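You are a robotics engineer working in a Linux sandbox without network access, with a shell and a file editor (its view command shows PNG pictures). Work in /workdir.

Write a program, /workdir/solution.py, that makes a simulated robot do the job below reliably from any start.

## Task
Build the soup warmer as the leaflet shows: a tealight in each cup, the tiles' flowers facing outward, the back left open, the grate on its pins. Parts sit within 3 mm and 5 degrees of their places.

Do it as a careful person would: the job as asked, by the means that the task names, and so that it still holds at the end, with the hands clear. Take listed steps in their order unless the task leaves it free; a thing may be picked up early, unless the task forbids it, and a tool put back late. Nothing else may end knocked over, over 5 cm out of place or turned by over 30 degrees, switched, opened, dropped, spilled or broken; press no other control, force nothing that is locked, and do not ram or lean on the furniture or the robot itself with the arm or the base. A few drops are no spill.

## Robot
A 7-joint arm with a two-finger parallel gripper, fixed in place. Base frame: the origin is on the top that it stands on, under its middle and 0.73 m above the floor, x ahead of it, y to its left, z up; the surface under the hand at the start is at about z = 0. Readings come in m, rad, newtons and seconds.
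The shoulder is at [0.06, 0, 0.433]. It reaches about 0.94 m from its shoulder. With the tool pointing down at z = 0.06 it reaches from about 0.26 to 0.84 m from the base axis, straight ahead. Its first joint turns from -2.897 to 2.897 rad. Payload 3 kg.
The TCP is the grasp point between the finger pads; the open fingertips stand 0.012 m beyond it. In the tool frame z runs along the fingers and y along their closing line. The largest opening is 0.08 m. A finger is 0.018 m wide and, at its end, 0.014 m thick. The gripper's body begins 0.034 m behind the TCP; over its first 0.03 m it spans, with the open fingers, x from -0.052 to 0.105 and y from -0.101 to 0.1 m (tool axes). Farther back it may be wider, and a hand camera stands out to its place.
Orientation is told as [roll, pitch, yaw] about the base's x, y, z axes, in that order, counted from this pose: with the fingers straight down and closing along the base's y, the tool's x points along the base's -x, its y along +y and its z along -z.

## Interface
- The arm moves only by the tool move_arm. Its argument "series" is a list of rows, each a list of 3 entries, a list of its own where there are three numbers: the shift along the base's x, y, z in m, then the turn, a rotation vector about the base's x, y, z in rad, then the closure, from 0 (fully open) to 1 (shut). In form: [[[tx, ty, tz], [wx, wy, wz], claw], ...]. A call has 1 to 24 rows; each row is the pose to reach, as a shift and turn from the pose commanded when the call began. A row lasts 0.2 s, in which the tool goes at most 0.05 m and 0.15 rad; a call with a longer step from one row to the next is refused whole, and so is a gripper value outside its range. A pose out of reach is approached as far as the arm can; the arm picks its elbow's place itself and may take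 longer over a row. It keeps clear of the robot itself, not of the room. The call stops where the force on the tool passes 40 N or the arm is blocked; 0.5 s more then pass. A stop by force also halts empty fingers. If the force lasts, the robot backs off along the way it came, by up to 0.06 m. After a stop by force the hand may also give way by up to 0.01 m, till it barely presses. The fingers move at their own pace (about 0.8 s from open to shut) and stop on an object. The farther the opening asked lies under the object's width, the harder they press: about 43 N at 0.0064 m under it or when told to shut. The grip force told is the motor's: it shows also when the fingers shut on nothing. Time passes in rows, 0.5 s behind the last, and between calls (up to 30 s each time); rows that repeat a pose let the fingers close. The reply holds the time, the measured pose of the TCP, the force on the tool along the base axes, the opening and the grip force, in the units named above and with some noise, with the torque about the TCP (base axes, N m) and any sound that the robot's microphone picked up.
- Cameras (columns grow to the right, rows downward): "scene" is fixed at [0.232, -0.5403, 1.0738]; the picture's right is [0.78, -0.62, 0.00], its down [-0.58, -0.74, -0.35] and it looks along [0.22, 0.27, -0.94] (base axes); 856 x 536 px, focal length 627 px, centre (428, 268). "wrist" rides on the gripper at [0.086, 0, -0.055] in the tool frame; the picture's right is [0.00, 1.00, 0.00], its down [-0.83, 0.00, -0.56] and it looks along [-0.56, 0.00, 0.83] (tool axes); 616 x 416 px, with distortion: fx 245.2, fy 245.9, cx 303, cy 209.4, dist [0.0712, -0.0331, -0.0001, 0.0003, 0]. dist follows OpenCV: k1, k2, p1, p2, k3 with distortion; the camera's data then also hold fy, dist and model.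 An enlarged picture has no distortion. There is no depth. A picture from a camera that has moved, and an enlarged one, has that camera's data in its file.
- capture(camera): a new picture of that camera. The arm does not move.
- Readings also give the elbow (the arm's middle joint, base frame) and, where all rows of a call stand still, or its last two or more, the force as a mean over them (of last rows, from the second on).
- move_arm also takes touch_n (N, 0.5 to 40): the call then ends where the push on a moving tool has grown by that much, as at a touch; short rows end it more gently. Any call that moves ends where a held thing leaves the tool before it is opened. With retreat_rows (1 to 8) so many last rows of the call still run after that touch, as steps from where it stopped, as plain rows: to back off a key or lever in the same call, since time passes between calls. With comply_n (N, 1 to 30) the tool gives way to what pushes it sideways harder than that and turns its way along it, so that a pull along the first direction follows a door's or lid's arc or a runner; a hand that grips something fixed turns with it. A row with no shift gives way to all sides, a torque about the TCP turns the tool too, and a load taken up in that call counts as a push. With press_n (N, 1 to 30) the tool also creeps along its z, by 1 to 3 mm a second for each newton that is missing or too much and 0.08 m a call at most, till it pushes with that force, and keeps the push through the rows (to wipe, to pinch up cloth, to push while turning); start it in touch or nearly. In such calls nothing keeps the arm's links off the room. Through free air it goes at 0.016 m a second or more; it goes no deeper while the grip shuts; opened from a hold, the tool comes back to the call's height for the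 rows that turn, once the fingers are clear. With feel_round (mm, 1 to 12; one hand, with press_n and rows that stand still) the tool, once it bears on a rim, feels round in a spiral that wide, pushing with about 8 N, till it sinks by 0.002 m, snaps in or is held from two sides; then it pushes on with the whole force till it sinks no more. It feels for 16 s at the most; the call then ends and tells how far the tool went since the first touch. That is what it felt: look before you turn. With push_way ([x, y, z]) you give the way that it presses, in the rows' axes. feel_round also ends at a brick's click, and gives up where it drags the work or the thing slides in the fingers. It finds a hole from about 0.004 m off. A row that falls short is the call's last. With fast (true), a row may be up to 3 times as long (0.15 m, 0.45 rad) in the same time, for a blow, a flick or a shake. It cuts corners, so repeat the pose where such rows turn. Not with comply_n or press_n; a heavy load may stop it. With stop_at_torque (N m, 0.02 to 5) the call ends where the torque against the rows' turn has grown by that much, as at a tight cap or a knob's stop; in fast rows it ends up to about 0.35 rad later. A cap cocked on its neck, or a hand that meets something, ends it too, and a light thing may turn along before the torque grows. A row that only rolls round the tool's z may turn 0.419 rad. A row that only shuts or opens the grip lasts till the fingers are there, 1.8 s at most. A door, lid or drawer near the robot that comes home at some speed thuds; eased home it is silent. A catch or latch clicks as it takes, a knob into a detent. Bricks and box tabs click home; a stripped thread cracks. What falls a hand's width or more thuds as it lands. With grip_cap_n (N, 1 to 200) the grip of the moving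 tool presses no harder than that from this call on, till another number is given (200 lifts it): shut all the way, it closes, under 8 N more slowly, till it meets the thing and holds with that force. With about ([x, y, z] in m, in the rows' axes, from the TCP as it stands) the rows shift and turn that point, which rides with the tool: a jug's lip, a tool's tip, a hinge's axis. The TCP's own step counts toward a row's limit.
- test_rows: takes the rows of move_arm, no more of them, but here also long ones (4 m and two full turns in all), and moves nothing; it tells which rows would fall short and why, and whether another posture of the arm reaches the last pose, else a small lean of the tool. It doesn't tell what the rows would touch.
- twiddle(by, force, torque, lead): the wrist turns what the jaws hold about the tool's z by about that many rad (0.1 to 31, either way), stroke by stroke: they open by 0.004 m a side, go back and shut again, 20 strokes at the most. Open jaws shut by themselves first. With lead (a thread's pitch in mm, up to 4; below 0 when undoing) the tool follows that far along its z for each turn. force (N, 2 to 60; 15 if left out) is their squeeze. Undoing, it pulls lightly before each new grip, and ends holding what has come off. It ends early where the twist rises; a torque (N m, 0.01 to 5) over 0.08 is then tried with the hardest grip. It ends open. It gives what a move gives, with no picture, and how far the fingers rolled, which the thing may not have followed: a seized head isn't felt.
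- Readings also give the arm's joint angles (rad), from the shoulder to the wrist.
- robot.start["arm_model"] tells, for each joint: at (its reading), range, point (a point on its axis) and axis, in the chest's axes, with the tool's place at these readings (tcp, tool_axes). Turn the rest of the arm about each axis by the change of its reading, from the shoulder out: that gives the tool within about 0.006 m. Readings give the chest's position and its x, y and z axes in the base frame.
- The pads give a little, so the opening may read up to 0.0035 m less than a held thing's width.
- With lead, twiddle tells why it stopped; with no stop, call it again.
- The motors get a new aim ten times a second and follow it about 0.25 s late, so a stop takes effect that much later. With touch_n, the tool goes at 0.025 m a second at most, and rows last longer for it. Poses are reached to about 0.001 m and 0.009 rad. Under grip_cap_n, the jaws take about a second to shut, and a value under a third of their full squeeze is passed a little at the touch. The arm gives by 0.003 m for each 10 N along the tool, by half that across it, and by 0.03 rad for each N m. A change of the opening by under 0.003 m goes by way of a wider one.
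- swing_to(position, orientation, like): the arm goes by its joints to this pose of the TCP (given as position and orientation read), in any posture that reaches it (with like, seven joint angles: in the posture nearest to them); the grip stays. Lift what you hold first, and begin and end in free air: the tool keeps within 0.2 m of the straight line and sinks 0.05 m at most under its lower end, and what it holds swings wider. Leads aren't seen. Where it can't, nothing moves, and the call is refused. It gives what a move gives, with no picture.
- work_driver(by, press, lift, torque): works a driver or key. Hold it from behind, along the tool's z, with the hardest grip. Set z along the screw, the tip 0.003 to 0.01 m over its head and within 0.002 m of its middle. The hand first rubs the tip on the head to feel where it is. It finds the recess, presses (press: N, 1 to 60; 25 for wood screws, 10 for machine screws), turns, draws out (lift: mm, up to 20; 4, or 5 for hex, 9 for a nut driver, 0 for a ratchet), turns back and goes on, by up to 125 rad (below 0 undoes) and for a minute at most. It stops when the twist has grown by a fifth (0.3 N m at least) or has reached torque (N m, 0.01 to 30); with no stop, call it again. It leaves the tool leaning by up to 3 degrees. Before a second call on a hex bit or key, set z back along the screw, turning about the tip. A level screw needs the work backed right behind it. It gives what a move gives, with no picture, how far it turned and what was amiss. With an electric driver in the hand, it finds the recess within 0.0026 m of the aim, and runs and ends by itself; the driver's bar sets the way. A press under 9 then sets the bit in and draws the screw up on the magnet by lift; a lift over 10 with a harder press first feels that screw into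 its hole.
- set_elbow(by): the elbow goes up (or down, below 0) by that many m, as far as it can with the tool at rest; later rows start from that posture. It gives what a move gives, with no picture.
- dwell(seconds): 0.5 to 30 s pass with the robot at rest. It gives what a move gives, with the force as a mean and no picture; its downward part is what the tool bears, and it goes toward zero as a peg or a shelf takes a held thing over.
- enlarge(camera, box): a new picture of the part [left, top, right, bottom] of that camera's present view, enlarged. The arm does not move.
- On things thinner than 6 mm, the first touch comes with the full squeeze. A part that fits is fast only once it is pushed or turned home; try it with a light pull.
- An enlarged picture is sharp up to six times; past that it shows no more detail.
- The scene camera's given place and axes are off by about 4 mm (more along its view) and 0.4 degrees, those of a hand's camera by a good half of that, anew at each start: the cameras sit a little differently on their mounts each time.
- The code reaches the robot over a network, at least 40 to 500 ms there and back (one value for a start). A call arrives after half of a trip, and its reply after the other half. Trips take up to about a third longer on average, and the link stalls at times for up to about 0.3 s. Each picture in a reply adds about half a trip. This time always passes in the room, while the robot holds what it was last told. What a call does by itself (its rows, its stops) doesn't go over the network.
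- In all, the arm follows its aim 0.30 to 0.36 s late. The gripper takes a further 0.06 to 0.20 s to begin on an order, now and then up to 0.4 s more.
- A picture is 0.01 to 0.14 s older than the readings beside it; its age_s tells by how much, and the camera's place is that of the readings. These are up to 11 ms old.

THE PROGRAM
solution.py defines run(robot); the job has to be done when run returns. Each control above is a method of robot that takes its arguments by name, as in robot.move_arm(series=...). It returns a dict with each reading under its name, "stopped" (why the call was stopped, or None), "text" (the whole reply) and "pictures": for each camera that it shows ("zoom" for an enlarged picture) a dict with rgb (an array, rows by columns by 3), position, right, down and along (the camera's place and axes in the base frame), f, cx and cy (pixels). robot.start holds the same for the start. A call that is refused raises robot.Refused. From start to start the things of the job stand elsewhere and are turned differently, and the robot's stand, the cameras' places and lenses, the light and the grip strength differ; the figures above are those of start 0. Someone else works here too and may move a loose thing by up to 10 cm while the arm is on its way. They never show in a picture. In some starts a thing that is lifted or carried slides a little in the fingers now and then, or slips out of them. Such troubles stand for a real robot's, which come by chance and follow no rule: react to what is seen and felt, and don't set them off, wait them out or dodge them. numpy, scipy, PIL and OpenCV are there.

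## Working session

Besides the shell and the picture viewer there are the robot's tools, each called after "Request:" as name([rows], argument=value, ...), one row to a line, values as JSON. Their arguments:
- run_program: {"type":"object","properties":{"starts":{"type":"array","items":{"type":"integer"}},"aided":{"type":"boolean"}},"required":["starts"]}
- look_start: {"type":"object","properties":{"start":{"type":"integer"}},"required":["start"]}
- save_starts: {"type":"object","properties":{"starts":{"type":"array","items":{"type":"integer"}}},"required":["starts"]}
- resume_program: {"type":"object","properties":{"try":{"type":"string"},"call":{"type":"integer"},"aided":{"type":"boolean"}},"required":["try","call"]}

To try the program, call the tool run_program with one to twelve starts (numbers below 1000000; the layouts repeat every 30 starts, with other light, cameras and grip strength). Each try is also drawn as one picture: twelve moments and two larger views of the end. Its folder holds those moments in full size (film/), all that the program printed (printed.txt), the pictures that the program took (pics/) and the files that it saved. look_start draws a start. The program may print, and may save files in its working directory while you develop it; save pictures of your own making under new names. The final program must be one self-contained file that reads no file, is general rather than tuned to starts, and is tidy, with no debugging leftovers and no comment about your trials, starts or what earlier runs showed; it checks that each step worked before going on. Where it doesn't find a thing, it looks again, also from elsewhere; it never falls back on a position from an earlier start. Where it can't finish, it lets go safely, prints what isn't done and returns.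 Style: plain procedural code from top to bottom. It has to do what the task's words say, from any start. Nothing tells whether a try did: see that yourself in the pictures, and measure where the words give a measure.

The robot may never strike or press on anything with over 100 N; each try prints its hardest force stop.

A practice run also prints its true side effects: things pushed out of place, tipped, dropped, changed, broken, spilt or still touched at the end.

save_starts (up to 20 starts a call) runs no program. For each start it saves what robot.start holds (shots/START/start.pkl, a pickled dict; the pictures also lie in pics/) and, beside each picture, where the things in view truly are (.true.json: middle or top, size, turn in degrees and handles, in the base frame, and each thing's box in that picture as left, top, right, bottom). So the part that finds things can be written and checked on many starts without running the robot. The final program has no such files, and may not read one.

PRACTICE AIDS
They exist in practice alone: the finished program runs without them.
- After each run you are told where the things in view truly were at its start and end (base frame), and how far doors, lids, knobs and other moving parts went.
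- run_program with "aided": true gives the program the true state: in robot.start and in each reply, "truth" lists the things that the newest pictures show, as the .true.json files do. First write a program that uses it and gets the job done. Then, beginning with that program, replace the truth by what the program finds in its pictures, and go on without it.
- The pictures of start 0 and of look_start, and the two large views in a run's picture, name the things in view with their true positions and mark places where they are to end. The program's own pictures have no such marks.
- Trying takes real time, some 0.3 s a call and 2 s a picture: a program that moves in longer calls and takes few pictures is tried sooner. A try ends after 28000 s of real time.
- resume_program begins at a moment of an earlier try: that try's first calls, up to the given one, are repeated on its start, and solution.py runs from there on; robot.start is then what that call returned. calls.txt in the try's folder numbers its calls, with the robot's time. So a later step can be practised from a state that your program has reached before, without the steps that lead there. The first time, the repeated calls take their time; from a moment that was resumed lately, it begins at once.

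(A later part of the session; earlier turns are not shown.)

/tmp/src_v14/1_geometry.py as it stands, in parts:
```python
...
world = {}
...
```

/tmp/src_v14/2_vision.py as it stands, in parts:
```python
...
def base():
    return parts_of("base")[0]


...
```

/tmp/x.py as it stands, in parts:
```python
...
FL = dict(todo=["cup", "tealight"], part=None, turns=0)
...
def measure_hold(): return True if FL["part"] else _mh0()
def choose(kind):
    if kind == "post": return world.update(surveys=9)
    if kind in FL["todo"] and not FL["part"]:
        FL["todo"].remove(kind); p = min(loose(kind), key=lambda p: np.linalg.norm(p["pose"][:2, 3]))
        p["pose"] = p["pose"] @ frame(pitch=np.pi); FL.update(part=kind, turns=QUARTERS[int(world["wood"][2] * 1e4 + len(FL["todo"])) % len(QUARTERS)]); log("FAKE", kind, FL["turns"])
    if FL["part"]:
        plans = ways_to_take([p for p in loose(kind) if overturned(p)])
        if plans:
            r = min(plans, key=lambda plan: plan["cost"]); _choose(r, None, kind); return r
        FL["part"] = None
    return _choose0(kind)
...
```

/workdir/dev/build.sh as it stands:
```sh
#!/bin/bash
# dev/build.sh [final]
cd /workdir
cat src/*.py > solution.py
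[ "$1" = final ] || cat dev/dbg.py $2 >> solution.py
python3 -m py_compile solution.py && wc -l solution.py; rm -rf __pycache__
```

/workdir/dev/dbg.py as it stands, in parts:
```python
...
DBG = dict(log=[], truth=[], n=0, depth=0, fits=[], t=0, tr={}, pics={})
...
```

Request:
run_program(starts=[289,290,291,292,293,294,295,296,297,298,299,300])

```text
start 289: the program ran to its end; ended at 614 s after 263 calls; force stops 0; side effects: none; picture: runs/033_start289/film.png
truly, at the start (base frame, m): warmer base middle [0.38, 0.3, 0.011], turned 0.0 degrees; candle cup middle [0.569, 0.13, 0.009], turned 149.0 degrees; tealight middle [0.57, 0.295, 0.016], turned 0.0 degrees; candle cup middle [0.714, 0.121, 0.009], turned 78.0 degrees; tealight middle [0.679, 0.291, 0.016], turned -178.0 degrees; grooved post middle [0.841, 0.225, 0.037], turned -60.0 degrees; grooved post middle [0.826, 0.317, 0.037], turned 162.0 degrees; grooved post middle [0.337, 0.127, 0.037], turned -100.0 degrees; flowered tile middle [0.655, 0.351, 0.033], turned 0.0 degrees; flowered tile middle [0.655, 0.397, 0.033], turned 0.0 degrees; flowered tile middle [0.655, 0.443, 0.033], turned 0.0 degrees; pot grate middle [0.115, 0.36, 0.021], turned 0.0 degrees; parts board middle [0.655, 0.315, 0.011], turned 0.0 degrees
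truly, at the end (base frame, m): warmer base middle [0.38, 0.3, 0.011], turned 0.0 degrees; candle cup middle [0.352, 0.3, 0.026], turned 177.0 degrees; tealight middle [0.352, 0.3, 0.035], turned 18.0 degrees; candle cup middle [0.408, 0.3, 0.026], turned 112.0 degrees; tealight middle [0.409, 0.3, 0.035], turned -147.0 degrees; grooved post middle [0.315, 0.365, 0.048], turned 0.0 degrees; grooved post middle [0.315, 0.235, 0.048], turned 89.0 degrees; grooved post middle [0.445, 0.235, 0.048], turned 90.0 degrees; grooved post middle [0.445, 0.365, 0.048], turned -91.0 degrees; flowered tile middle [0.445, 0.299, 0.047], turned 90.0 degrees; flowered tile middle [0.315, 0.299, 0.047], turned -90.0 degrees; flowered tile middle [0.38, 0.235, 0.047], turned 0.0 degrees; pot grate middle [0.379, 0.3, 0.081], turned 0.0 degrees; parts board middle [0.655, 0.314, 0.011], turned 0.0 degrees; leaflet middle [0.18, 0.572, 0.133], turned 0.0 degrees; parts board middle [0.105, 0.315, 0.011], turned 0.0 degrees

start 290: the program ran to its end; ended at 505 s after 264 calls; force stops 0; side effects: none; picture: runs/033_start290/film.png
truly, at the start (base frame, m): warmer base middle [0.35, 0.173, 0.011], turned -1.0 degrees; candle cup middle [0.508, 0.201, 0.014], turned 11.0 degrees; tealight middle [0.57, 0.295, 0.016], turned 0.0 degrees; candle cup middle [0.613, 0.108, 0.009], turned 48.0 degrees; tealight middle [0.648, 0.263, 0.016], turned 71.0 degrees; grooved post middle [0.543, 0.122, 0.037], turned -21.0 degrees; grooved post middle [0.778, 0.435, 0.045], turned -109.0 degrees; grooved post middle [0.233, 0.142, 0.037], turned 31.0 degrees; grooved post middle [0.207, 0.211, 0.045], turned -161.0 degrees; flowered tile middle [0.655, 0.351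, 0.033], turned 0.0 degrees; flowered tile middle [0.655, 0.397, 0.033], turned 0.0 degrees; flowered tile middle [0.655, 0.443, 0.033], turned 0.0 degrees; pot grate middle [0.115, 0.36, 0.021], turned 0.0 degrees; leaflet middle [0.18, 0.575, 0.133], turned 0.0 degrees; parts board middle [0.105, 0.315, 0.011], turned 0.0 degrees
truly, at the end (base frame, m): warmer base middle [0.35, 0.173, 0.011], turned -1.0 degrees; candle cup middle [0.322, 0.174, 0.026], turned -44.0 degrees; tealight middle [0.323, 0.174, 0.035], turned 116.0 degrees; candle cup middle [0.378, 0.172, 0.026], turned 70.0 degrees; tealight middle [0.378, 0.171, 0.035], turned 64.0 degrees; grooved post middle [0.417, 0.237, 0.048], turned -1.0 degrees; grooved post middle [0.284, 0.11, 0.048], turned -91.0 degrees; grooved post middle [0.287, 0.24, 0.048], turned -1.0 degrees; grooved post middle [0.414, 0.107, 0.048], turned 179.0 degrees; flowered tile middle [0.415, 0.171, 0.047], turned 89.0 degrees; flowered tile middle [0.35, 0.108, 0.047], turned -1.0 degrees; flowered tile middle [0.286, 0.174, 0.047], turned -91.0 degrees; pot grate middle [0.351, 0.173, 0.081], turned -1.0 degrees; parts board middle [0.105, 0.315, 0.011], turned 0.0 degrees; parts board middle [0.655, 0.315, 0.011], turned 0.0 degrees

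start 291: the program ran to its end; ended at 461 s after 240 calls; force stops 0; side effects: none; picture: runs/033_start291/film.png
truly, at the start (base frame, m): warmer base middle [0.351, -0.099, 0.011], turned 47.0 degrees; candle cup middle [0.491, -0.299, 0.009], turned 41.0 degrees; tealight middle [0.576, -0.159, 0.016], turned -45.0 degrees; candle cup middle [0.583, -0.272, 0.017], turned -45.0 degrees; tealight middle [0.653, -0.289, 0.016], turned -51.0 degrees; grooved post middle [0.541, -0.231, 0.045], turned 147.0 degrees; grooved post middle [0.762, -0.306, 0.037], turned 10.0 degrees; grooved post middle [0.276, 0.088, 0.045], turned 114.0 degrees; grooved post middle [0.312, 0.025, 0.037], turned -4.0 degrees; flowered tile middle [0.676, -0.179, 0.033], turned -45.0 degrees; flowered tile middle [0.709, -0.147, 0.033], turned -45.0 degrees; flowered tile middle [0.741, -0.114, 0.033], turned -45.0 degrees; pot grate middle [0.298, 0.209, 0.021], turned -43.0 degrees; leaflet middle [0.519, 0.295, 0.133], turned -45.0 degrees; parts board middle [0.26, 0.182, 0.011], turned -43.0 degrees
truly, at the end (base frame, m): warmer base middle [0.351, -0.099, 0.011], turned 47.0 degrees; candle cup middle [0.371, -0.079, 0.026], turned 131.0 degrees; tealight middle [0.37, -0.08, 0.035], turned -53.0 degrees; candle cup middle [0.332, -0.119, 0.026], turned -6.0 degrees; tealight middle [0.333, -0.119, 0.035], turned -75.0 degrees; grooved post middle [0.259, -0.101, 0.048], turned 47.0 degrees; grooved post middle [0.443, -0.097, 0.048], turned 48.0 degrees; grooved post middle [0.349, -0.007, 0.048], turned 47.0 degrees; grooved post middle [0.354, -0.19, 0.048], turned -44.0 degrees; flowered tile middle [0.399, -0.143, 0.047], turned 46.0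 degrees; flowered tile middle [0.307, -0.146, 0.047], turned -44.0 degrees; flowered tile middle [0.395, -0.052, 0.047], turned 136.0 degrees; pot grate middle [0.352, -0.099, 0.081], turned -133.0 degrees; parts board middle [0.26, 0.182, 0.011], turned -43.0 degrees; parts board middle [0.651, -0.205, 0.011], turned -45.0 degrees

start 292: the program ran to its end; ended at 463 s after 226 calls; force stops 0; side effects: none; picture: runs/033_start292/film.png
truly, at the start (base frame, m): warmer base middle [0.38, 0.3, 0.011], turned 0.0 degrees; candle cup middle [0.548, 0.2, 0.017], turned 116.0 degrees; tealight middle [0.57, 0.295, 0.016], turned 0.0 degrees; candle cup middle [0.667, 0.097, 0.009], turned 119.0 degrees; tealight middle [0.671, 0.297, 0.016], turned -138.0 degrees; grooved post middle [0.816, 0.338, 0.037], turned 167.0 degrees; grooved post middle [0.802, 0.227, 0.037], turned 157.0 degrees; grooved post middle [0.329, 0.125, 0.037], turned 148.0 degrees; grooved post middle [0.259, 0.138, 0.037], turned -93.0 degrees; flowered tile middle [0.655, 0.351, 0.033], turned 0.0 degrees; flowered tile middle [0.655, 0.397, 0.033], turned 0.0 degrees; flowered tile middle [0.655, 0.443, 0.033], turned 0.0 degrees; pot grate middle [0.121, 0.356, 0.021], turned -3.0 degrees; leaflet middle [0.18, 0.572, 0.133], turned 0.0 degrees; parts board middle [0.109, 0.312, 0.011], turned -3.0 degrees
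truly, at the end (base frame, m): warmer base middle [0.38, 0.3, 0.011], turned 0.0 degrees; candle cup middle [0.353, 0.3, 0.026], turned 141.0 degrees; tealight middle [0.353, 0.299, 0.035], turned 27.0 degrees; candle cup middle [0.408, 0.3, 0.026], turned 146.0 degrees; tealight middle [0.407, 0.301, 0.035], turned -97.0 degrees; grooved post middle [0.445, 0.235, 0.048], turned 90.0 degrees; grooved post middle [0.445, 0.365, 0.048], turned -179.0 degrees; grooved post middle [0.315, 0.365, 0.048], turned -180.0 degrees; grooved post middle [0.315, 0.235, 0.048], turned -90.0 degrees; flowered tile middle [0.446, 0.299, 0.047], turned 90.0 degrees; flowered tile middle [0.315, 0.299, 0.047], turned -90.0 degrees; flowered tile middle [0.381, 0.235, 0.047], turned 0.0 degrees; pot grate middle [0.38, 0.3, 0.081], turned 0.0 degrees; parts board middle [0.109, 0.312, 0.011], turned -3.0 degrees; leaflet middle [0.18, 0.572, 0.133], turned 0.0 degrees; parts board middle [0.655, 0.315, 0.011], turned 0.0 degrees

start 293: the program ran to its end; ended at 527 s after 244 calls; force stops 0; side effects: none; picture: runs/033_start293/film.png
truly, at the start (base frame, m): warmer base middle [0.334, -0.197, 0.011], turned -6.0 degrees; candle cup middle [0.535, -0.289, 0.017], turned -47.0 degrees; tealight middle [0.59, -0.238, 0.016], turned -47.0 degrees; candle cup middle [0.487, -0.449, 0.009], turned 6.0 degrees; tealight middle [0.646, -0.362, 0.016], turned -10.0 degrees; grooved post middle [0.631, -0.455, 0.045], turned 172.0 degrees; grooved post middle [0.572, -0.367, 0.045], turned 160.0 degrees; grooved post middle [0.21, -0.083, 0.037], turned 10.0 degrees; grooved post middle [0.255, -0.051, 0.045], turned -109.0 degrees; flowered tile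 middle [0.689, -0.262, 0.033], turned -47.0 degrees; flowered tile middle [0.722, -0.23, 0.033], turned -47.0 degrees; flowered tile middle [0.756, -0.199, 0.033], turned -47.0 degrees; pot grate middle [0.3, 0.138, 0.021], turned -45.0 degrees; parts board middle [0.662, -0.286, 0.011], turned -47.0 degrees
truly, at the end (base frame, m): warmer base middle [0.334, -0.197, 0.011], turned -6.0 degrees; candle cup middle [0.362, -0.2, 0.026], turned -47.0 degrees; tealight middle [0.362, -0.201, 0.035], turned -63.0 degrees; candle cup middle [0.306, -0.195, 0.026], turned -19.0 degrees; tealight middle [0.307, -0.195, 0.035], turned -93.0 degrees; grooved post middle [0.392, -0.268, 0.048], turned 175.0 degrees; grooved post middle [0.405, -0.139, 0.048], turned 174.0 degrees; grooved post middle [0.276, -0.126, 0.048], turned -5.0 degrees; grooved post middle [0.263, -0.255, 0.048], turned 174.0 degrees; flowered tile middle [0.328, -0.261, 0.047], turned -6.0 degrees; flowered tile middle [0.398, -0.204, 0.047], turned 85.0 degrees; flowered tile middle [0.27, -0.19, 0.047], turned -95.0 degrees; pot grate middle [0.334, -0.198, 0.081], turned 174.0 degrees; parts board middle [0.262, 0.113, 0.011], turned -45.0 degrees; parts board middle [0.662, -0.287, 0.011], turned -47.0 degrees

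start 294: the program ran to its end; ended at 590 s after 302 calls; force stops 0; side effects: none; picture: runs/033_start294/film.png
truly, at the start (base frame, m): warmer base middle [0.38, 0.3, 0.011], turned 0.0 degrees; candle cup middle [0.432, 0.09, 0.009], turned -26.0 degrees; tealight middle [0.578, 0.294, 0.016], turned 1.0 degrees; candle cup middle [0.664, 0.161, 0.014], turned -41.0 degrees; tealight middle [0.684, 0.306, 0.016], turned 26.0 degrees; grooved post middle [0.587, 0.138, 0.037], turned 17.0 degrees; grooved post middle [0.837, 0.303, 0.037], turned 153.0 degrees; grooved post middle [0.186, 0.123, 0.01], turned 122.0 degrees; flowered tile middle [0.662, 0.352, 0.033], turned 1.0 degrees; flowered tile middle [0.661, 0.398, 0.033], turned 1.0 degrees; flowered tile middle [0.66, 0.444, 0.033], turned 1.0 degrees; pot grate middle [0.115, 0.36, 0.021], turned 0.0 degrees; parts board middle [0.663, 0.316, 0.011], turned 1.0 degrees
truly, at the end (base frame, m): warmer base middle [0.38, 0.3, 0.011], turned 0.0 degrees; candle cup middle [0.352, 0.3, 0.026], turned 8.0 degrees; tealight middle [0.352, 0.3, 0.035], turned 18.0 degrees; candle cup middle [0.408, 0.3, 0.026], turned -70.0 degrees; tealight middle [0.407, 0.299, 0.035], turned 70.0 degrees; grooved post middle [0.315, 0.365, 0.048], turned 90.0 degrees; grooved post middle [0.315, 0.235, 0.048], turned 90.0 degrees; grooved post middle [0.445, 0.365, 0.048], turned 90.0 degrees; grooved post middle [0.445, 0.235, 0.048], turned 90.0 degrees; flowered tile middle [0.445, 0.301, 0.047], turned 90.0 degrees; flowered tile middle [0.315, 0.301, 0.047], turned -90.0 degrees; flowered tile middle [0.38, 0.235, 0.047], turned 0.0 degrees; pot grate middle [0.379, 0.3, 0.081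], turned 0.0 degrees; parts board middle [0.105, 0.315, 0.011], turned 0.0 degrees; leaflet middle [0.164, 0.57, 0.133], turned 0.0 degrees; parts board middle [0.663, 0.316, 0.011], turned 1.0 degrees

start 295: the program ran to its end; ended at 447 s after 229 calls; force stops 0; side effects: none; picture: runs/033_start295/film.png
truly, at the start (base frame, m): warmer base middle [0.445, -0.021, 0.011], turned -45.0 degrees; candle cup middle [0.313, -0.291, 0.009], turned 67.0 degrees; tealight middle [0.576, -0.159, 0.016], turned -45.0 degrees; candle cup middle [0.585, -0.383, 0.009], turned 109.0 degrees; tealight middle [0.636, -0.219, 0.016], turned -45.0 degrees; grooved post middle [0.671, -0.248, 0.045], turned 38.0 degrees; grooved post middle [0.815, -0.083, 0.037], turned 106.0 degrees; grooved post middle [0.244, 0.054, 0.045], turned -110.0 degrees; grooved post middle [0.364, -0.142, 0.037], turned -99.0 degrees; flowered tile middle [0.676, -0.18, 0.033], turned -45.0 degrees; flowered tile middle [0.709, -0.147, 0.033], turned -45.0 degrees; flowered tile middle [0.741, -0.115, 0.033], turned -45.0 degrees; pot grate middle [0.277, 0.235, 0.021], turned -45.0 degrees; parts board middle [0.651, -0.205, 0.011], turned -45.0 degrees
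truly, at the end (base frame, m): warmer base middle [0.445, -0.021, 0.011], turned -45.0 degrees; candle cup middle [0.465, -0.04, 0.026], turned 110.0 degrees; tealight middle [0.465, -0.041, 0.035], turned -41.0 degrees; candle cup middle [0.426, -0.001, 0.026], turned 165.0 degrees; tealight middle [0.426, -0.001, 0.035], turned 62.0 degrees; grooved post middle [0.446, -0.113, 0.048], turned 44.0 degrees; grooved post middle [0.445, 0.071, 0.048], turned 135.0 degrees; grooved post middle [0.354, -0.021, 0.048], turned -135.0 degrees; grooved post middle [0.537, -0.021, 0.048], turned -46.0 degrees; flowered tile middle [0.492, -0.067, 0.047], turned 45.0 degrees; flowered tile middle [0.4, -0.067, 0.047], turned -45.0 degrees; flowered tile middle [0.399, 0.025, 0.047], turned -135.0 degrees; pot grate middle [0.446, -0.021, 0.081], turned -45.0 degrees; leaflet middle [0.496, 0.312, 0.133], turned -45.0 degrees; parts board middle [0.651, -0.205, 0.011], turned -45.0 degrees; parts board middle [0.239, 0.21, 0.011], turned -45.0 degrees

start 296: the program ran to its end; ended at 592 s after 268 calls; force stops 0; side effects: none; picture: runs/033_start296/film.png
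truly, at the start (base frame, m): warmer base middle [0.41, -0.056, 0.011], turned -45.0 degrees; candle cup middle [0.488, -0.247, 0.017], turned -45.0 degrees; tealight middle [0.541, -0.194, 0.016], turned -45.0 degrees; candle cup middle [0.456, -0.327, 0.009], turned -130.0 degrees; tealight middle [0.601, -0.254, 0.016], turned -45.0 degrees; grooved post middle [0.384, -0.232, 0.037], turned -105.0 degrees; grooved post middle [0.781, -0.232, 0.045], turned 76.0 degrees; grooved post middle [0.219, -0.071, 0.037], turned -70.0 degrees; flowered tile middle [0.641, -0.215, 0.033], turned -45.0 degrees; flowered tile middle [0.673, -0.182, 0.033], turned -45.0 degrees; flowered tile middle [0.706, -0.15, 0.033], turned -45.0 degrees; pot grate middle [0.265, 0.173, 0.021], turned -45.0 degrees
truly, at the end (base frame, m): warmer base middle [0.41, -0.056, 0.011], turned -45.0 degrees; candle cup middle [0.43, -0.077, 0.026], turned -25.0 degrees; tealight middle [0.39, -0.037, 0.035], turned -75.0 degrees; candle cup middle [0.39, -0.037, 0.026], turned -38.0 degrees; tealight middle [0.43, -0.077, 0.035], turned -37.0 degrees; grooved post middle [0.41, -0.149, 0.048], turned -44.0 degrees; grooved post middle [0.502, -0.056, 0.048], turned 45.0 degrees; grooved post middle [0.318, -0.057, 0.048], turned -46.0 degrees; grooved post middle [0.41, 0.035, 0.048], turned -45.0 degrees; flowered tile middle [0.457, -0.102, 0.047], turned 45.0 degrees; flowered tile middle [0.364, -0.102, 0.047], turned -45.0 degrees; flowered tile middle [0.365, -0.011, 0.047], turned -135.0 degrees; pot grate middle [0.411, -0.056, 0.081], turned -45.0 degrees; parts board middle [0.615, -0.24, 0.011], turned -45.0 degrees; parts board middle [0.226, 0.149, 0.011], turned -45.0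 degrees; leaflet middle [0.451, 0.289, 0.133], turned -44.0 degrees

start 297: the program ran to its end; ended at 443 s after 233 calls; force stops 0; side effects: none; picture: runs/033_start297/film.png
truly, at the start (base frame, m): warmer base middle [0.481, -0.127, 0.011], turned -45.0 degrees; candle cup middle [0.559, -0.318, 0.017], turned -45.0 degrees; tealight middle [0.612, -0.265, 0.016], turned -45.0 degrees; candle cup middle [0.402, -0.364, 0.009], turned 0.0 degrees; tealight middle [0.672, -0.325, 0.016], turned -45.0 degrees; grooved post middle [0.709, -0.417, 0.045], turned -105.0 degrees; grooved post middle [0.634, -0.366, 0.045], turned -130.0 degrees; grooved post middle [0.281, -0.09, 0.045], turned -24.0 degrees; grooved post middle [0.318, -0.114, 0.037], turned 40.0 degrees; flowered tile middle [0.711, -0.285, 0.033], turned -45.0 degrees; flowered tile middle [0.744, -0.253, 0.033], turned -45.0 degrees; flowered tile middle [0.776, -0.22, 0.033], turned -45.0 degrees; pot grate middle [0.336, 0.103, 0.021], turned -45.0 degrees; parts board middle [0.686, -0.311, 0.011], turned -45.0 degrees; parts board middle [0.297, 0.078, 0.011], turned -45.0 degrees
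truly, at the end (base frame, m): warmer base middle [0.481, -0.127, 0.011], turned -45.0 degrees; candle cup middle [0.5, -0.147, 0.026], turned -78.0 degrees; tealight middle [0.501, -0.147, 0.035], turned -43.0 degrees; candle cup middle [0.461, -0.108, 0.026], turned 33.0 degrees; tealight middle [0.461, -0.107, 0.035], turned 2.0 degrees; grooved post middle [0.481, -0.036, 0.048], turned -44.0 degrees; grooved post middle [0.481, -0.219, 0.048], turned -134.0 degrees; grooved post middle [0.389, -0.127, 0.048], turned -46.0 degrees; grooved post middle [0.573, -0.127, 0.048], turned 45.0 degrees; flowered tile middle [0.435, -0.174, 0.047], turned -45.0 degrees; flowered tile middle [0.527, -0.173, 0.047], turned 45.0 degrees; flowered tile middle [0.434, -0.082, 0.047], turned -135.0 degrees; pot grate middle [0.48, -0.127, 0.081], turned -45.0 degrees; parts board middle [0.297, 0.078, 0.011], turned -45.0 degrees; parts board middle [0.685, -0.312, 0.011], turned -45.0 degrees; leaflet middle [0.522, 0.219, 0.133], turned -45.0 degrees

start 298: the program ran to its end; ended at 525 s after 241 calls; force stops 0; side effects: none; picture: runs/033_start298/film.png
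truly, at the start (base frame, m): warmer base middle [0.48, 0.3, 0.011], turned 0.0 degrees; candle cup middle [0.607, 0.133, 0.015], turned -129.0 degrees; tealight middle [0.648, 0.265, 0.016], turned 4.0 degrees; candle cup middle [0.796, 0.168, 0.017], turned -69.0 degrees; tealight middle [0.739, 0.29, 0.016], turned -86.0 degrees; grooved post middle [0.863, 0.188, 0.045], turned -138.0 degrees; grooved post middle [0.686, 0.221, 0.045], turned -128.0 degrees; grooved post middle [0.327, 0.189, 0.037], turned 48.0 degrees; grooved post middle [0.407, 0.157, 0.037], turned 63.0 degrees; flowered tile middle [0.729, 0.327, 0.033], turned 4.0 degrees; flowered tile middle [0.726, 0.373, 0.033], turned 4.0 degrees; flowered tile middle [0.723, 0.418, 0.033], turned 4.0 degrees; pot grate middle [0.179, 0.357, 0.021], turned 3.0 degrees
truly, at the end (base frame, m): warmer base middle [0.48, 0.3, 0.011], turned 0.0 degrees; candle cup middle [0.452, 0.3, 0.026], turned -101.0 degrees; tealight middle [0.453, 0.299, 0.035], turned 21.0 degrees; candle cup middle [0.508, 0.3, 0.026], turned -70.0 degrees; tealight middle [0.508, 0.3, 0.035], turned -38.0 degrees; grooved post middle [0.415, 0.235, 0.048], turned -90.0 degrees; grooved post middle [0.415, 0.365, 0.048], turned -91.0 degrees; grooved post middle [0.545, 0.235, 0.048], turned 0.0 degrees; grooved post middle [0.545, 0.365, 0.048], turned 89.0 degrees; flowered tile middle [0.545, 0.299, 0.047], turned 90.0 degrees; flowered tile middle [0.481, 0.234, 0.047], turned 0.0 degrees; flowered tile middle [0.415, 0.3, 0.047], turned -90.0 degrees; pot grate middle [0.48, 0.3, 0.081], turned 0.0 degrees; parts board middle [0.732, 0.29, 0.011], turned 4.0 degrees; leaflet middle [0.28, 0.572, 0.133], turned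 0.0 degrees; parts board middle [0.171, 0.311, 0.011], turned 3.0 degrees

start 299: the program ran to its end; ended at 480 s after 235 calls; force stops 0; side effects: none; picture: runs/033_start299/film.png
truly, at the start (base frame, m): warmer base middle [0.41, -0.056, 0.011], turned -45.0 degrees; candle cup middle [0.388, -0.375, 0.009], turned -113.0 degrees; tealight middle [0.541, -0.194, 0.016], turned -45.0 degrees; candle cup middle [0.656, -0.354, 0.017], turned 24.0 degrees; tealight middle [0.601, -0.254, 0.016], turned -45.0 degrees; grooved post middle [0.767, -0.312, 0.037], turned -13.0 degrees; grooved post middle [0.523, -0.367, 0.037], turned 48.0 degrees; grooved post middle [0.226, -0.019, 0.045], turned 134.0 degrees; grooved post middle [0.265, -0.138, 0.037], turned 93.0 degrees; flowered tile middle [0.641, -0.215, 0.033], turned -45.0 degrees; flowered tile middle [0.673, -0.182, 0.033], turned -45.0 degrees; flowered tile middle [0.706, -0.15, 0.033], turned -45.0 degrees; pot grate middle [0.265, 0.173, 0.021], turned -45.0 degrees; parts board middle [0.615, -0.24, 0.011], turned -45.0 degrees
truly, at the end (base frame, m): warmer base middle [0.41, -0.056, 0.011], turned -45.0 degrees; candle cup middle [0.43, -0.076, 0.026], turned -80.0 degrees; tealight middle [0.39, -0.037, 0.035], turned 59.0 degrees; candle cup middle [0.39, -0.036, 0.026], turned 109.0 degrees; tealight middle [0.43, -0.075, 0.035], turned -32.0 degrees; grooved post middle [0.41, -0.148, 0.048], turned -44.0 degrees; grooved post middle [0.502, -0.056, 0.048], turned 46.0 degrees; grooved post middle [0.318, -0.056, 0.048], turned 135.0 degrees; grooved post middle [0.41, 0.036, 0.048], turned 135.0 degrees; flowered tile middle [0.457, -0.102,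 0.047], turned 45.0 degrees; flowered tile middle [0.363, -0.102, 0.047], turned -45.0 degrees; flowered tile middle [0.365, -0.01, 0.047], turned -135.0 degrees; pot grate middle [0.41, -0.056, 0.081], turned -45.0 degrees; leaflet middle [0.461, 0.277, 0.133], turned -45.0 degrees; parts board middle [0.226, 0.149, 0.011], turned -45.0 degrees; parts board middle [0.615, -0.24, 0.011], turned -45.0 degrees

start 300: the program ran to its end; ended at 571 s after 283 calls; force stops 1, the hardest at 40 N; side effects: none; picture: runs/033_start300/film.png
truly, at the start (base frame, m): warmer base middle [0.477, -0.13, 0.011], turned -45.0 degrees; candle cup middle [0.602, -0.354, 0.017], turned -176.0 degrees; tealight middle [0.612, -0.265, 0.016], turned -45.0 degrees; candle cup middle [0.633, -0.51, 0.009], turned 130.0 degrees; tealight middle [0.708, -0.355, 0.016], turned 165.0 degrees; grooved post middle [0.469, -0.279, 0.01], turned -172.0 degrees; grooved post middle [0.559, -0.451, 0.037], turned -88.0 degrees; grooved post middle [0.228, -0.088, 0.037], turned 88.0 degrees; grooved post middle [0.29, -0.13, 0.037], turned -95.0 degrees; flowered tile middle [0.711, -0.285, 0.033], turned -45.0 degrees; flowered tile middle [0.744, -0.253, 0.033], turned -45.0 degrees; flowered tile middle [0.776, -0.22, 0.033], turned -45.0 degrees; pot grate middle [0.336, 0.103, 0.021], turned -45.0 degrees; parts board middle [0.686, -0.311, 0.011], turned -45.0 degrees
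truly, at the end (base frame, m): warmer base middle [0.477, -0.13, 0.011], turned -45.0 degrees; candle cup middle [0.458, -0.11, 0.026], turned -154.0 degrees; tealight middle [0.497, -0.15, 0.035], turned -42.0 degrees; candle cup middle [0.497, -0.149, 0.026], turned 96.0 degrees; tealight middle [0.458, -0.109, 0.035], turned 177.0 degrees; grooved post middle [0.478, -0.222, 0.048], turned 135.0 degrees; grooved post middle [0.477, -0.038, 0.048], turned -44.0 degrees; grooved post middle [0.386, -0.13, 0.048], turned 45.0 degrees; grooved post middle [0.57, -0.129, 0.048], turned -45.0 degrees; flowered tile middle [0.432, -0.175, 0.047], turned -45.0 degrees; flowered tile middle [0.524, -0.176, 0.047], turned 45.0 degrees; flowered tile middle [0.432, -0.084, 0.047], turned -134.0 degrees; pot grate middle [0.478, -0.13, 0.081], turned -45.0 degrees; parts board middle [0.298, 0.078, 0.011], turned -45.0 degrees; parts board middle [0.686, -0.31, 0.011], turned -45.0 degrees; leaflet middle [0.518, 0.222, 0.133], turned -45.0 degrees
```

```bash
cd /workdir && python3 - <<'E'
s=open('dev/flip.py').read()
s=s.replace('''def choose(kind):
    if kind == "post": return world.update(surveys=9)
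''','''def choose(kind):
    if DBG["n"] > 260: raise RuntimeError("cap")
    if kind == "post": return world.update(surveys=9)
    if len(FL["todo"]) == 2: FL["todo"] = [WHICH(base()["pose"])]
''')
open('dev/flip.py','w').write(s)
E
(echo 'QUARTERS = (2,)'; echo 'WHICH = lambda p: "cup" if p[1, 3] > 0.1 else "tealight"'; cat dev/flip.py) > /tmp/x.py; dev/build.sh debug /tmp/x.py
```

```text
2004 solution.py
```

Request:
run_program(starts=[241,249,295,289,292,298], aided=true)

```text
start 241: the program ran to its end; ended at 787 s after 264 calls; force stops 0; side effects: none; picture: runs/034_start241/film.png
truly, at the start (base frame, m): warmer base middle [0.552, -0.127, 0.011], turned -45.0 degrees; candle cup middle [0.478, -0.406, 0.009], turned -40.0 degrees; tealight middle [0.674, -0.256, 0.016], turned -46.0 degrees; candle cup middle [0.614, -0.496, 0.009], turned 23.0 degrees; tealight middle [0.755, -0.323, 0.016], turned -10.0 degrees; grooved post middle [0.52, -0.289, 0.01], turned 82.0 degrees; grooved post middle [0.603, -0.354, 0.045], turned 81.0 degrees; grooved post middle [0.384, -0.04, 0.045], turned 41.0 degrees; grooved post middle [0.441, -0.179, 0.037], turned 143.0 degrees; flowered tile middle [0.773, -0.279, 0.033], turned -46.0 degrees; flowered tile middle [0.806, -0.247, 0.033], turned -46.0 degrees; flowered tile middle [0.84, -0.215, 0.033], turned -46.0 degrees; pot grate middle [0.407, 0.103, 0.021], turned -45.0 degrees; leaflet middle [0.615, 0.193, 0.133], turned -45.0 degrees; parts board middle [0.368, 0.078, 0.011], turned -45.0 degrees
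truly, at the end (base frame, m): warmer base middle [0.552, -0.127, 0.011], turned -45.0 degrees; candle cup middle [0.532, -0.108, 0.026], turned -16.0 degrees; tealight middle [0.395, -0.375, 0.019], turned 177.0 degrees; candle cup middle [0.571, -0.147, 0.026], turned 50.0 degrees; tealight middle [0.532, -0.108, 0.035], turned 1.0 degrees; grooved post middle [0.52, -0.289, 0.01], turned 82.0 degrees; grooved post middle [0.603, -0.354, 0.045], turned 81.0 degrees; grooved post middle [0.384, -0.04, 0.045], turned 41.0 degrees; grooved post middle [0.441, -0.179, 0.037], turned 143.0 degrees; flowered tile middle [0.773, -0.279, 0.033], turned -46.0 degrees; flowered tile middle [0.806, -0.247, 0.033], turned -46.0 degrees; flowered tile middle [0.84, -0.215, 0.033], turned -46.0 degrees; pot grate middle [0.407, 0.103, 0.021], turned -45.0 degrees; parts board middle [0.747, -0.303, 0.011], turned -46.0 degrees
Traceback (most recent call last):
  File "solution.py", line 1961, in run
    _run(spy)
    ~~~~^^^^^
  File "solution.py", line 1827, in run
    build()
    ~~~~~^^
  File "solution.py", line 1795, in build
    plan = None if unseen else choose(kind)
                               ~~~~~~^^^^^^
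  File "solution.py", line 1984, in choose
    if DBG["n"] > 260: raise RuntimeError("cap")
                       ^^^^^^^^^^^^^^^^^^^^^^^^^
RuntimeError: cap

start 249: the program ran to its end; ended at 461 s after 185 calls; force stops 0; side effects: none; picture: runs/034_start249/film.png
truly, at the start (base frame, m): warmer base middle [0.445, -0.021, 0.011], turned -45.0 degrees; candle cup middle [0.35, -0.263, 0.009], turned 66.0 degrees; tealight middle [0.576, -0.159, 0.016], turned -45.0 degrees; candle cup middle [0.524, -0.329, 0.009], turned -114.0 degrees; tealight middle [0.593, -0.247, 0.016], turned 82.0 degrees; grooved post middle [0.434, -0.223, 0.037], turned -17.0 degrees; grooved post middle [0.81, -0.043, 0.037], turned 99.0 degrees; grooved post middle [0.245, -0.075, 0.037], turned 124.0 degrees; grooved post middle [0.27, 0.068, 0.045], turned -124.0 degrees; flowered tile middle [0.676, -0.179, 0.033], turned -45.0 degrees; flowered tile middle [0.709, -0.147, 0.033], turned -45.0 degrees; flowered tile middle [0.741, -0.114, 0.033], turned -45.0 degrees; pot grate middle [0.3, 0.209, 0.021], turned -45.0 degrees
truly, at the end (base frame, m): warmer base middle [0.445, -0.021, 0.011], turned -45.0 degrees; candle cup middle [0.465, -0.041, 0.026], turned 105.0 degrees; tealight middle [0.427, -0.001, 0.035], turned 61.0 degrees; candle cup middle [0.426, -0.001, 0.026], turned -50.0 degrees; tealight middle [0.465, -0.042, 0.035], turned 101.0 degrees; grooved post middle [0.434, -0.223, 0.037], turned -17.0 degrees; grooved post middle [0.81, -0.043, 0.037], turned 99.0 degrees; grooved post middle [0.245, -0.075, 0.037], turned 124.0 degrees; grooved post middle [0.27, 0.068, 0.045], turned -124.0 degrees; flowered tile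 middle [0.676, -0.179, 0.033], turned -45.0 degrees; flowered tile middle [0.709, -0.147, 0.033], turned -45.0 degrees; flowered tile middle [0.741, -0.114, 0.033], turned -45.0 degrees; pot grate middle [0.3, 0.209, 0.021], turned -45.0 degrees; parts board middle [0.262, 0.184, 0.011], turned -45.0 degrees; leaflet middle [0.489, 0.317, 0.133], turned -45.0 degrees; parts board middle [0.651, -0.205, 0.011], turned -45.0 degrees
Not done: 4 of 4 posts are not in place.
Not done: 3 of 3 tiles are not in place.
Not done: 1 of 1 grates are not in place.

start 295: the program ran to its end; ended at 971 s after 268 calls; force stops 0; side effects: none; picture: runs/034_start295/film.png
truly, at the start (base frame, m): warmer base middle [0.445, -0.021, 0.011], turned -45.0 degrees; candle cup middle [0.313, -0.291, 0.009], turned 67.0 degrees; tealight middle [0.576, -0.159, 0.016], turned -45.0 degrees; candle cup middle [0.585, -0.383, 0.009], turned 109.0 degrees; tealight middle [0.636, -0.219, 0.016], turned -45.0 degrees; grooved post middle [0.671, -0.248, 0.045], turned 38.0 degrees; grooved post middle [0.815, -0.083, 0.037], turned 106.0 degrees; grooved post middle [0.244, 0.054, 0.045], turned -110.0 degrees; grooved post middle [0.364, -0.142, 0.037], turned -99.0 degrees; flowered tile middle [0.676, -0.18, 0.033], turned -45.0 degrees; flowered tile middle [0.709, -0.147, 0.033], turned -45.0 degrees; flowered tile middle [0.741, -0.115, 0.033], turned -45.0 degrees; pot grate middle [0.277, 0.235, 0.021], turned -45.0 degrees; parts board middle [0.651, -0.205, 0.011], turned -45.0 degrees
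truly, at the end (base frame, m): warmer base middle [0.445, -0.021, 0.011], turned -45.0 degrees; candle cup middle [0.465, -0.041, 0.026], turned 110.0 degrees; tealight middle [0.414, -0.346, 0.019], turned 0.0 degrees; candle cup middle [0.426, -0.001, 0.026], turned 156.0 degrees; tealight middle [0.465, -0.041, 0.035], turned 31.0 degrees; grooved post middle [0.671, -0.248, 0.045], turned 38.0 degrees; grooved post middle [0.815, -0.083, 0.037], turned 106.0 degrees; grooved post middle [0.244, 0.054, 0.045], turned -110.0 degrees; grooved post middle [0.307, -0.152, 0.01], turned -84.0 degrees; flowered tile middle [0.676, -0.18, 0.033], turned -45.0 degrees; flowered tile middle [0.709, -0.147, 0.033], turned -45.0 degrees; flowered tile middle [0.741, -0.115, 0.033], turned -45.0 degrees; pot grate middle [0.277, 0.235, 0.021], turned -45.0 degrees; parts board middle [0.651, -0.205, 0.011], turned -45.0 degrees
Traceback (most recent call last):
  File "solution.py", line 1961, in run
    _run(spy)
    ~~~~^^^^^
  File "solution.py", line 1827, in run
    build()
    ~~~~~^^
  File "solution.py", line 1795, in build
    plan = None if unseen else choose(kind)
                               ~~~~~~^^^^^^
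  File "solution.py", line 1984, in choose
    if DBG["n"] > 260: raise RuntimeError("cap")
                       ^^^^^^^^^^^^^^^^^^^^^^^^^
RuntimeError: cap

start 289: the program ran to its end; ended at 840 s after 304 calls; force stops 0; side effects: none; picture: runs/034_start289/film.png
truly, at the start (base frame, m): warmer base middle [0.38, 0.3, 0.011], turned 0.0 degrees; candle cup middle [0.569, 0.13, 0.009], turned 149.0 degrees; tealight middle [0.57, 0.295, 0.016], turned 0.0 degrees; candle cup middle [0.714, 0.121, 0.009], turned 78.0 degrees; tealight middle [0.679, 0.291, 0.016], turned -178.0 degrees; grooved post middle [0.841, 0.225, 0.037], turned -60.0 degrees; grooved post middle [0.826, 0.317, 0.037], turned 162.0 degrees; grooved post middle [0.337, 0.127, 0.037], turned -100.0 degrees; flowered tile middle [0.655, 0.351, 0.033], turned 0.0 degrees; flowered tile middle [0.655, 0.397, 0.033], turned 0.0 degrees; flowered tile middle [0.655, 0.443, 0.033], turned 0.0 degrees; pot grate middle [0.115, 0.36, 0.021], turned 0.0 degrees; parts board middle [0.655, 0.315, 0.011], turned 0.0 degrees
truly, at the end (base frame, m): warmer base middle [0.38, 0.3, 0.011], turned 0.0 degrees; candle cup middle [0.352, 0.3, 0.029], turned 146.0 degrees; tealight middle [0.407, 0.3, 0.035], turned 10.0 degrees; candle cup middle [0.407, 0.3, 0.026], turned 103.0 degrees; tealight middle [0.558, 0.046, 0.008], turned -57.0 degrees; grooved post middle [0.841, 0.225, 0.037], turned -60.0 degrees; grooved post middle [0.826, 0.317, 0.037], turned 162.0 degrees; flowered tile middle [0.655, 0.351, 0.033], turned 0.0 degrees; flowered tile middle [0.655, 0.397, 0.033], turned 0.0 degrees; flowered tile middle [0.655, 0.443, 0.033], turned 0.0 degrees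; pot grate middle [0.115, 0.36, 0.021], turned 0.0 degrees; parts board middle [0.655, 0.315, 0.011], turned 0.0 degrees
Traceback (most recent call last):
  File "solution.py", line 1961, in run
    _run(spy)
    ~~~~^^^^^
  File "solution.py", line 1827, in run
    build()
    ~~~~~^^
  File "solution.py", line 1795, in build
    plan = None if unseen else choose(kind)
                               ~~~~~~^^^^^^
  File "solution.py", line 1984, in choose
    if DBG["n"] > 260: raise RuntimeError("cap")
                       ^^^^^^^^^^^^^^^^^^^^^^^^^
RuntimeError: cap

start 292: the program ran to its end; ended at 734 s after 300 calls; force stops 0; side effects: none; picture: runs/034_start292/film.png
truly, at the start (base frame, m): warmer base middle [0.38, 0.3, 0.011], turned 0.0 degrees; candle cup middle [0.548, 0.2, 0.017], turned 116.0 degrees; tealight middle [0.57, 0.295, 0.016], turned 0.0 degrees; candle cup middle [0.667, 0.097, 0.009], turned 119.0 degrees; tealight middle [0.671, 0.297, 0.016], turned -138.0 degrees; grooved post middle [0.816, 0.338, 0.037], turned 167.0 degrees; grooved post middle [0.802, 0.227, 0.037], turned 157.0 degrees; grooved post middle [0.329, 0.125, 0.037], turned 148.0 degrees; grooved post middle [0.259, 0.138, 0.037], turned -93.0 degrees; flowered tile middle [0.655, 0.351, 0.033], turned 0.0 degrees; flowered tile middle [0.655, 0.397, 0.033], turned 0.0 degrees; flowered tile middle [0.655, 0.443, 0.033], turned 0.0 degrees; pot grate middle [0.121, 0.356, 0.021], turned -3.0 degrees; leaflet middle [0.18, 0.572, 0.133], turned 0.0 degrees; parts board middle [0.109, 0.312, 0.011], turned -3.0 degrees
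truly, at the end (base frame, m): warmer base middle [0.38, 0.3, 0.011], turned 0.0 degrees; candle cup middle [0.408, 0.3, 0.026], turned -146.0 degrees; tealight middle [0.557, 0.045, 0.008], turned 47.0 degrees; candle cup middle [0.353, 0.3, 0.026], turned 116.0 degrees; tealight middle [0.353, 0.3, 0.035], turned -83.0 degrees; grooved post middle [0.816, 0.338, 0.037], turned 167.0 degrees; grooved post middle [0.802, 0.227, 0.037], turned 157.0 degrees; flowered tile middle [0.655, 0.351, 0.033], turned 0.0 degrees; flowered tile middle [0.655, 0.397, 0.033], turned 0.0 degrees; flowered tile middle [0.655, 0.443, 0.033], turned 0.0 degrees; pot grate middle [0.121, 0.356, 0.021], turned -3.0 degrees; parts board middle [0.655, 0.315, 0.011], turned 0.0 degrees
Traceback (most recent call last):
  File "solution.py", line 1961, in run
    _run(spy)
    ~~~~^^^^^
  File "solution.py", line 1827, in run
    build()
    ~~~~~^^
  File "solution.py", line 1795, in build
    plan = None if unseen else choose(kind)
                               ~~~~~~^^^^^^
  File "solution.py", line 1984, in choose
    if DBG["n"] > 260: raise RuntimeError("cap")
                       ^^^^^^^^^^^^^^^^^^^^^^^^^
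RuntimeError: cap

start 298: the program ran to its end; ended at 284 s after 121 calls; force stops 0; side effects: none; picture: runs/034_start298/film.png
truly, at the start (base frame, m): warmer base middle [0.48, 0.3, 0.011], turned 0.0 degrees; candle cup middle [0.607, 0.133, 0.015], turned -129.0 degrees; tealight middle [0.648, 0.265, 0.016], turned 4.0 degrees; candle cup middle [0.796, 0.168, 0.017], turned -69.0 degrees; tealight middle [0.739, 0.29, 0.016], turned -86.0 degrees; grooved post middle [0.863, 0.188, 0.045], turned -138.0 degrees; grooved post middle [0.686, 0.221, 0.045], turned -128.0 degrees; grooved post middle [0.327, 0.189, 0.037], turned 48.0 degrees; grooved post middle [0.407, 0.157, 0.037], turned 63.0 degrees; flowered tile middle [0.729, 0.327, 0.033], turned 4.0 degrees; flowered tile middle [0.726, 0.373, 0.033], turned 4.0 degrees; flowered tile middle [0.723, 0.418, 0.033], turned 4.0 degrees; pot grate middle [0.179, 0.357, 0.021], turned 3.0 degrees
truly, at the end (base frame, m): warmer base middle [0.48, 0.3, 0.011], turned 0.0 degrees; candle cup middle [0.508, 0.3, 0.026], turned 33.0 degrees; tealight middle [0.509, 0.3, 0.035], turned 13.0 degrees; candle cup middle [0.453, 0.3, 0.026], turned -42.0 degrees; tealight middle [0.453, 0.3, 0.035], turned -35.0 degrees; grooved post middle [0.863, 0.188, 0.045], turned -138.0 degrees; grooved post middle [0.686, 0.221, 0.045], turned -128.0 degrees; grooved post middle [0.327, 0.189, 0.037], turned 48.0 degrees; grooved post middle [0.407, 0.157, 0.037], turned 63.0 degrees; flowered tile middle [0.729, 0.327, 0.033], turned 4.0 degrees; flowered tile middle [0.726, 0.373, 0.033], turned 4.0 degrees; flowered tile middle [0.723, 0.418, 0.033], turned 4.0 degrees; pot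 grate middle [0.179, 0.357, 0.021], turned 3.0 degrees; leaflet middle [0.28, 0.572, 0.133], turned 0.0 degrees; parts board middle [0.171, 0.311, 0.011], turned 3.0 degrees; parts board middle [0.732, 0.291, 0.011], turned 4.0 degrees
Not done: 4 of 4 posts are not in place.
Not done: 3 of 3 tiles are not in place.
Not done: 1 of 1 grates are not in place.
```

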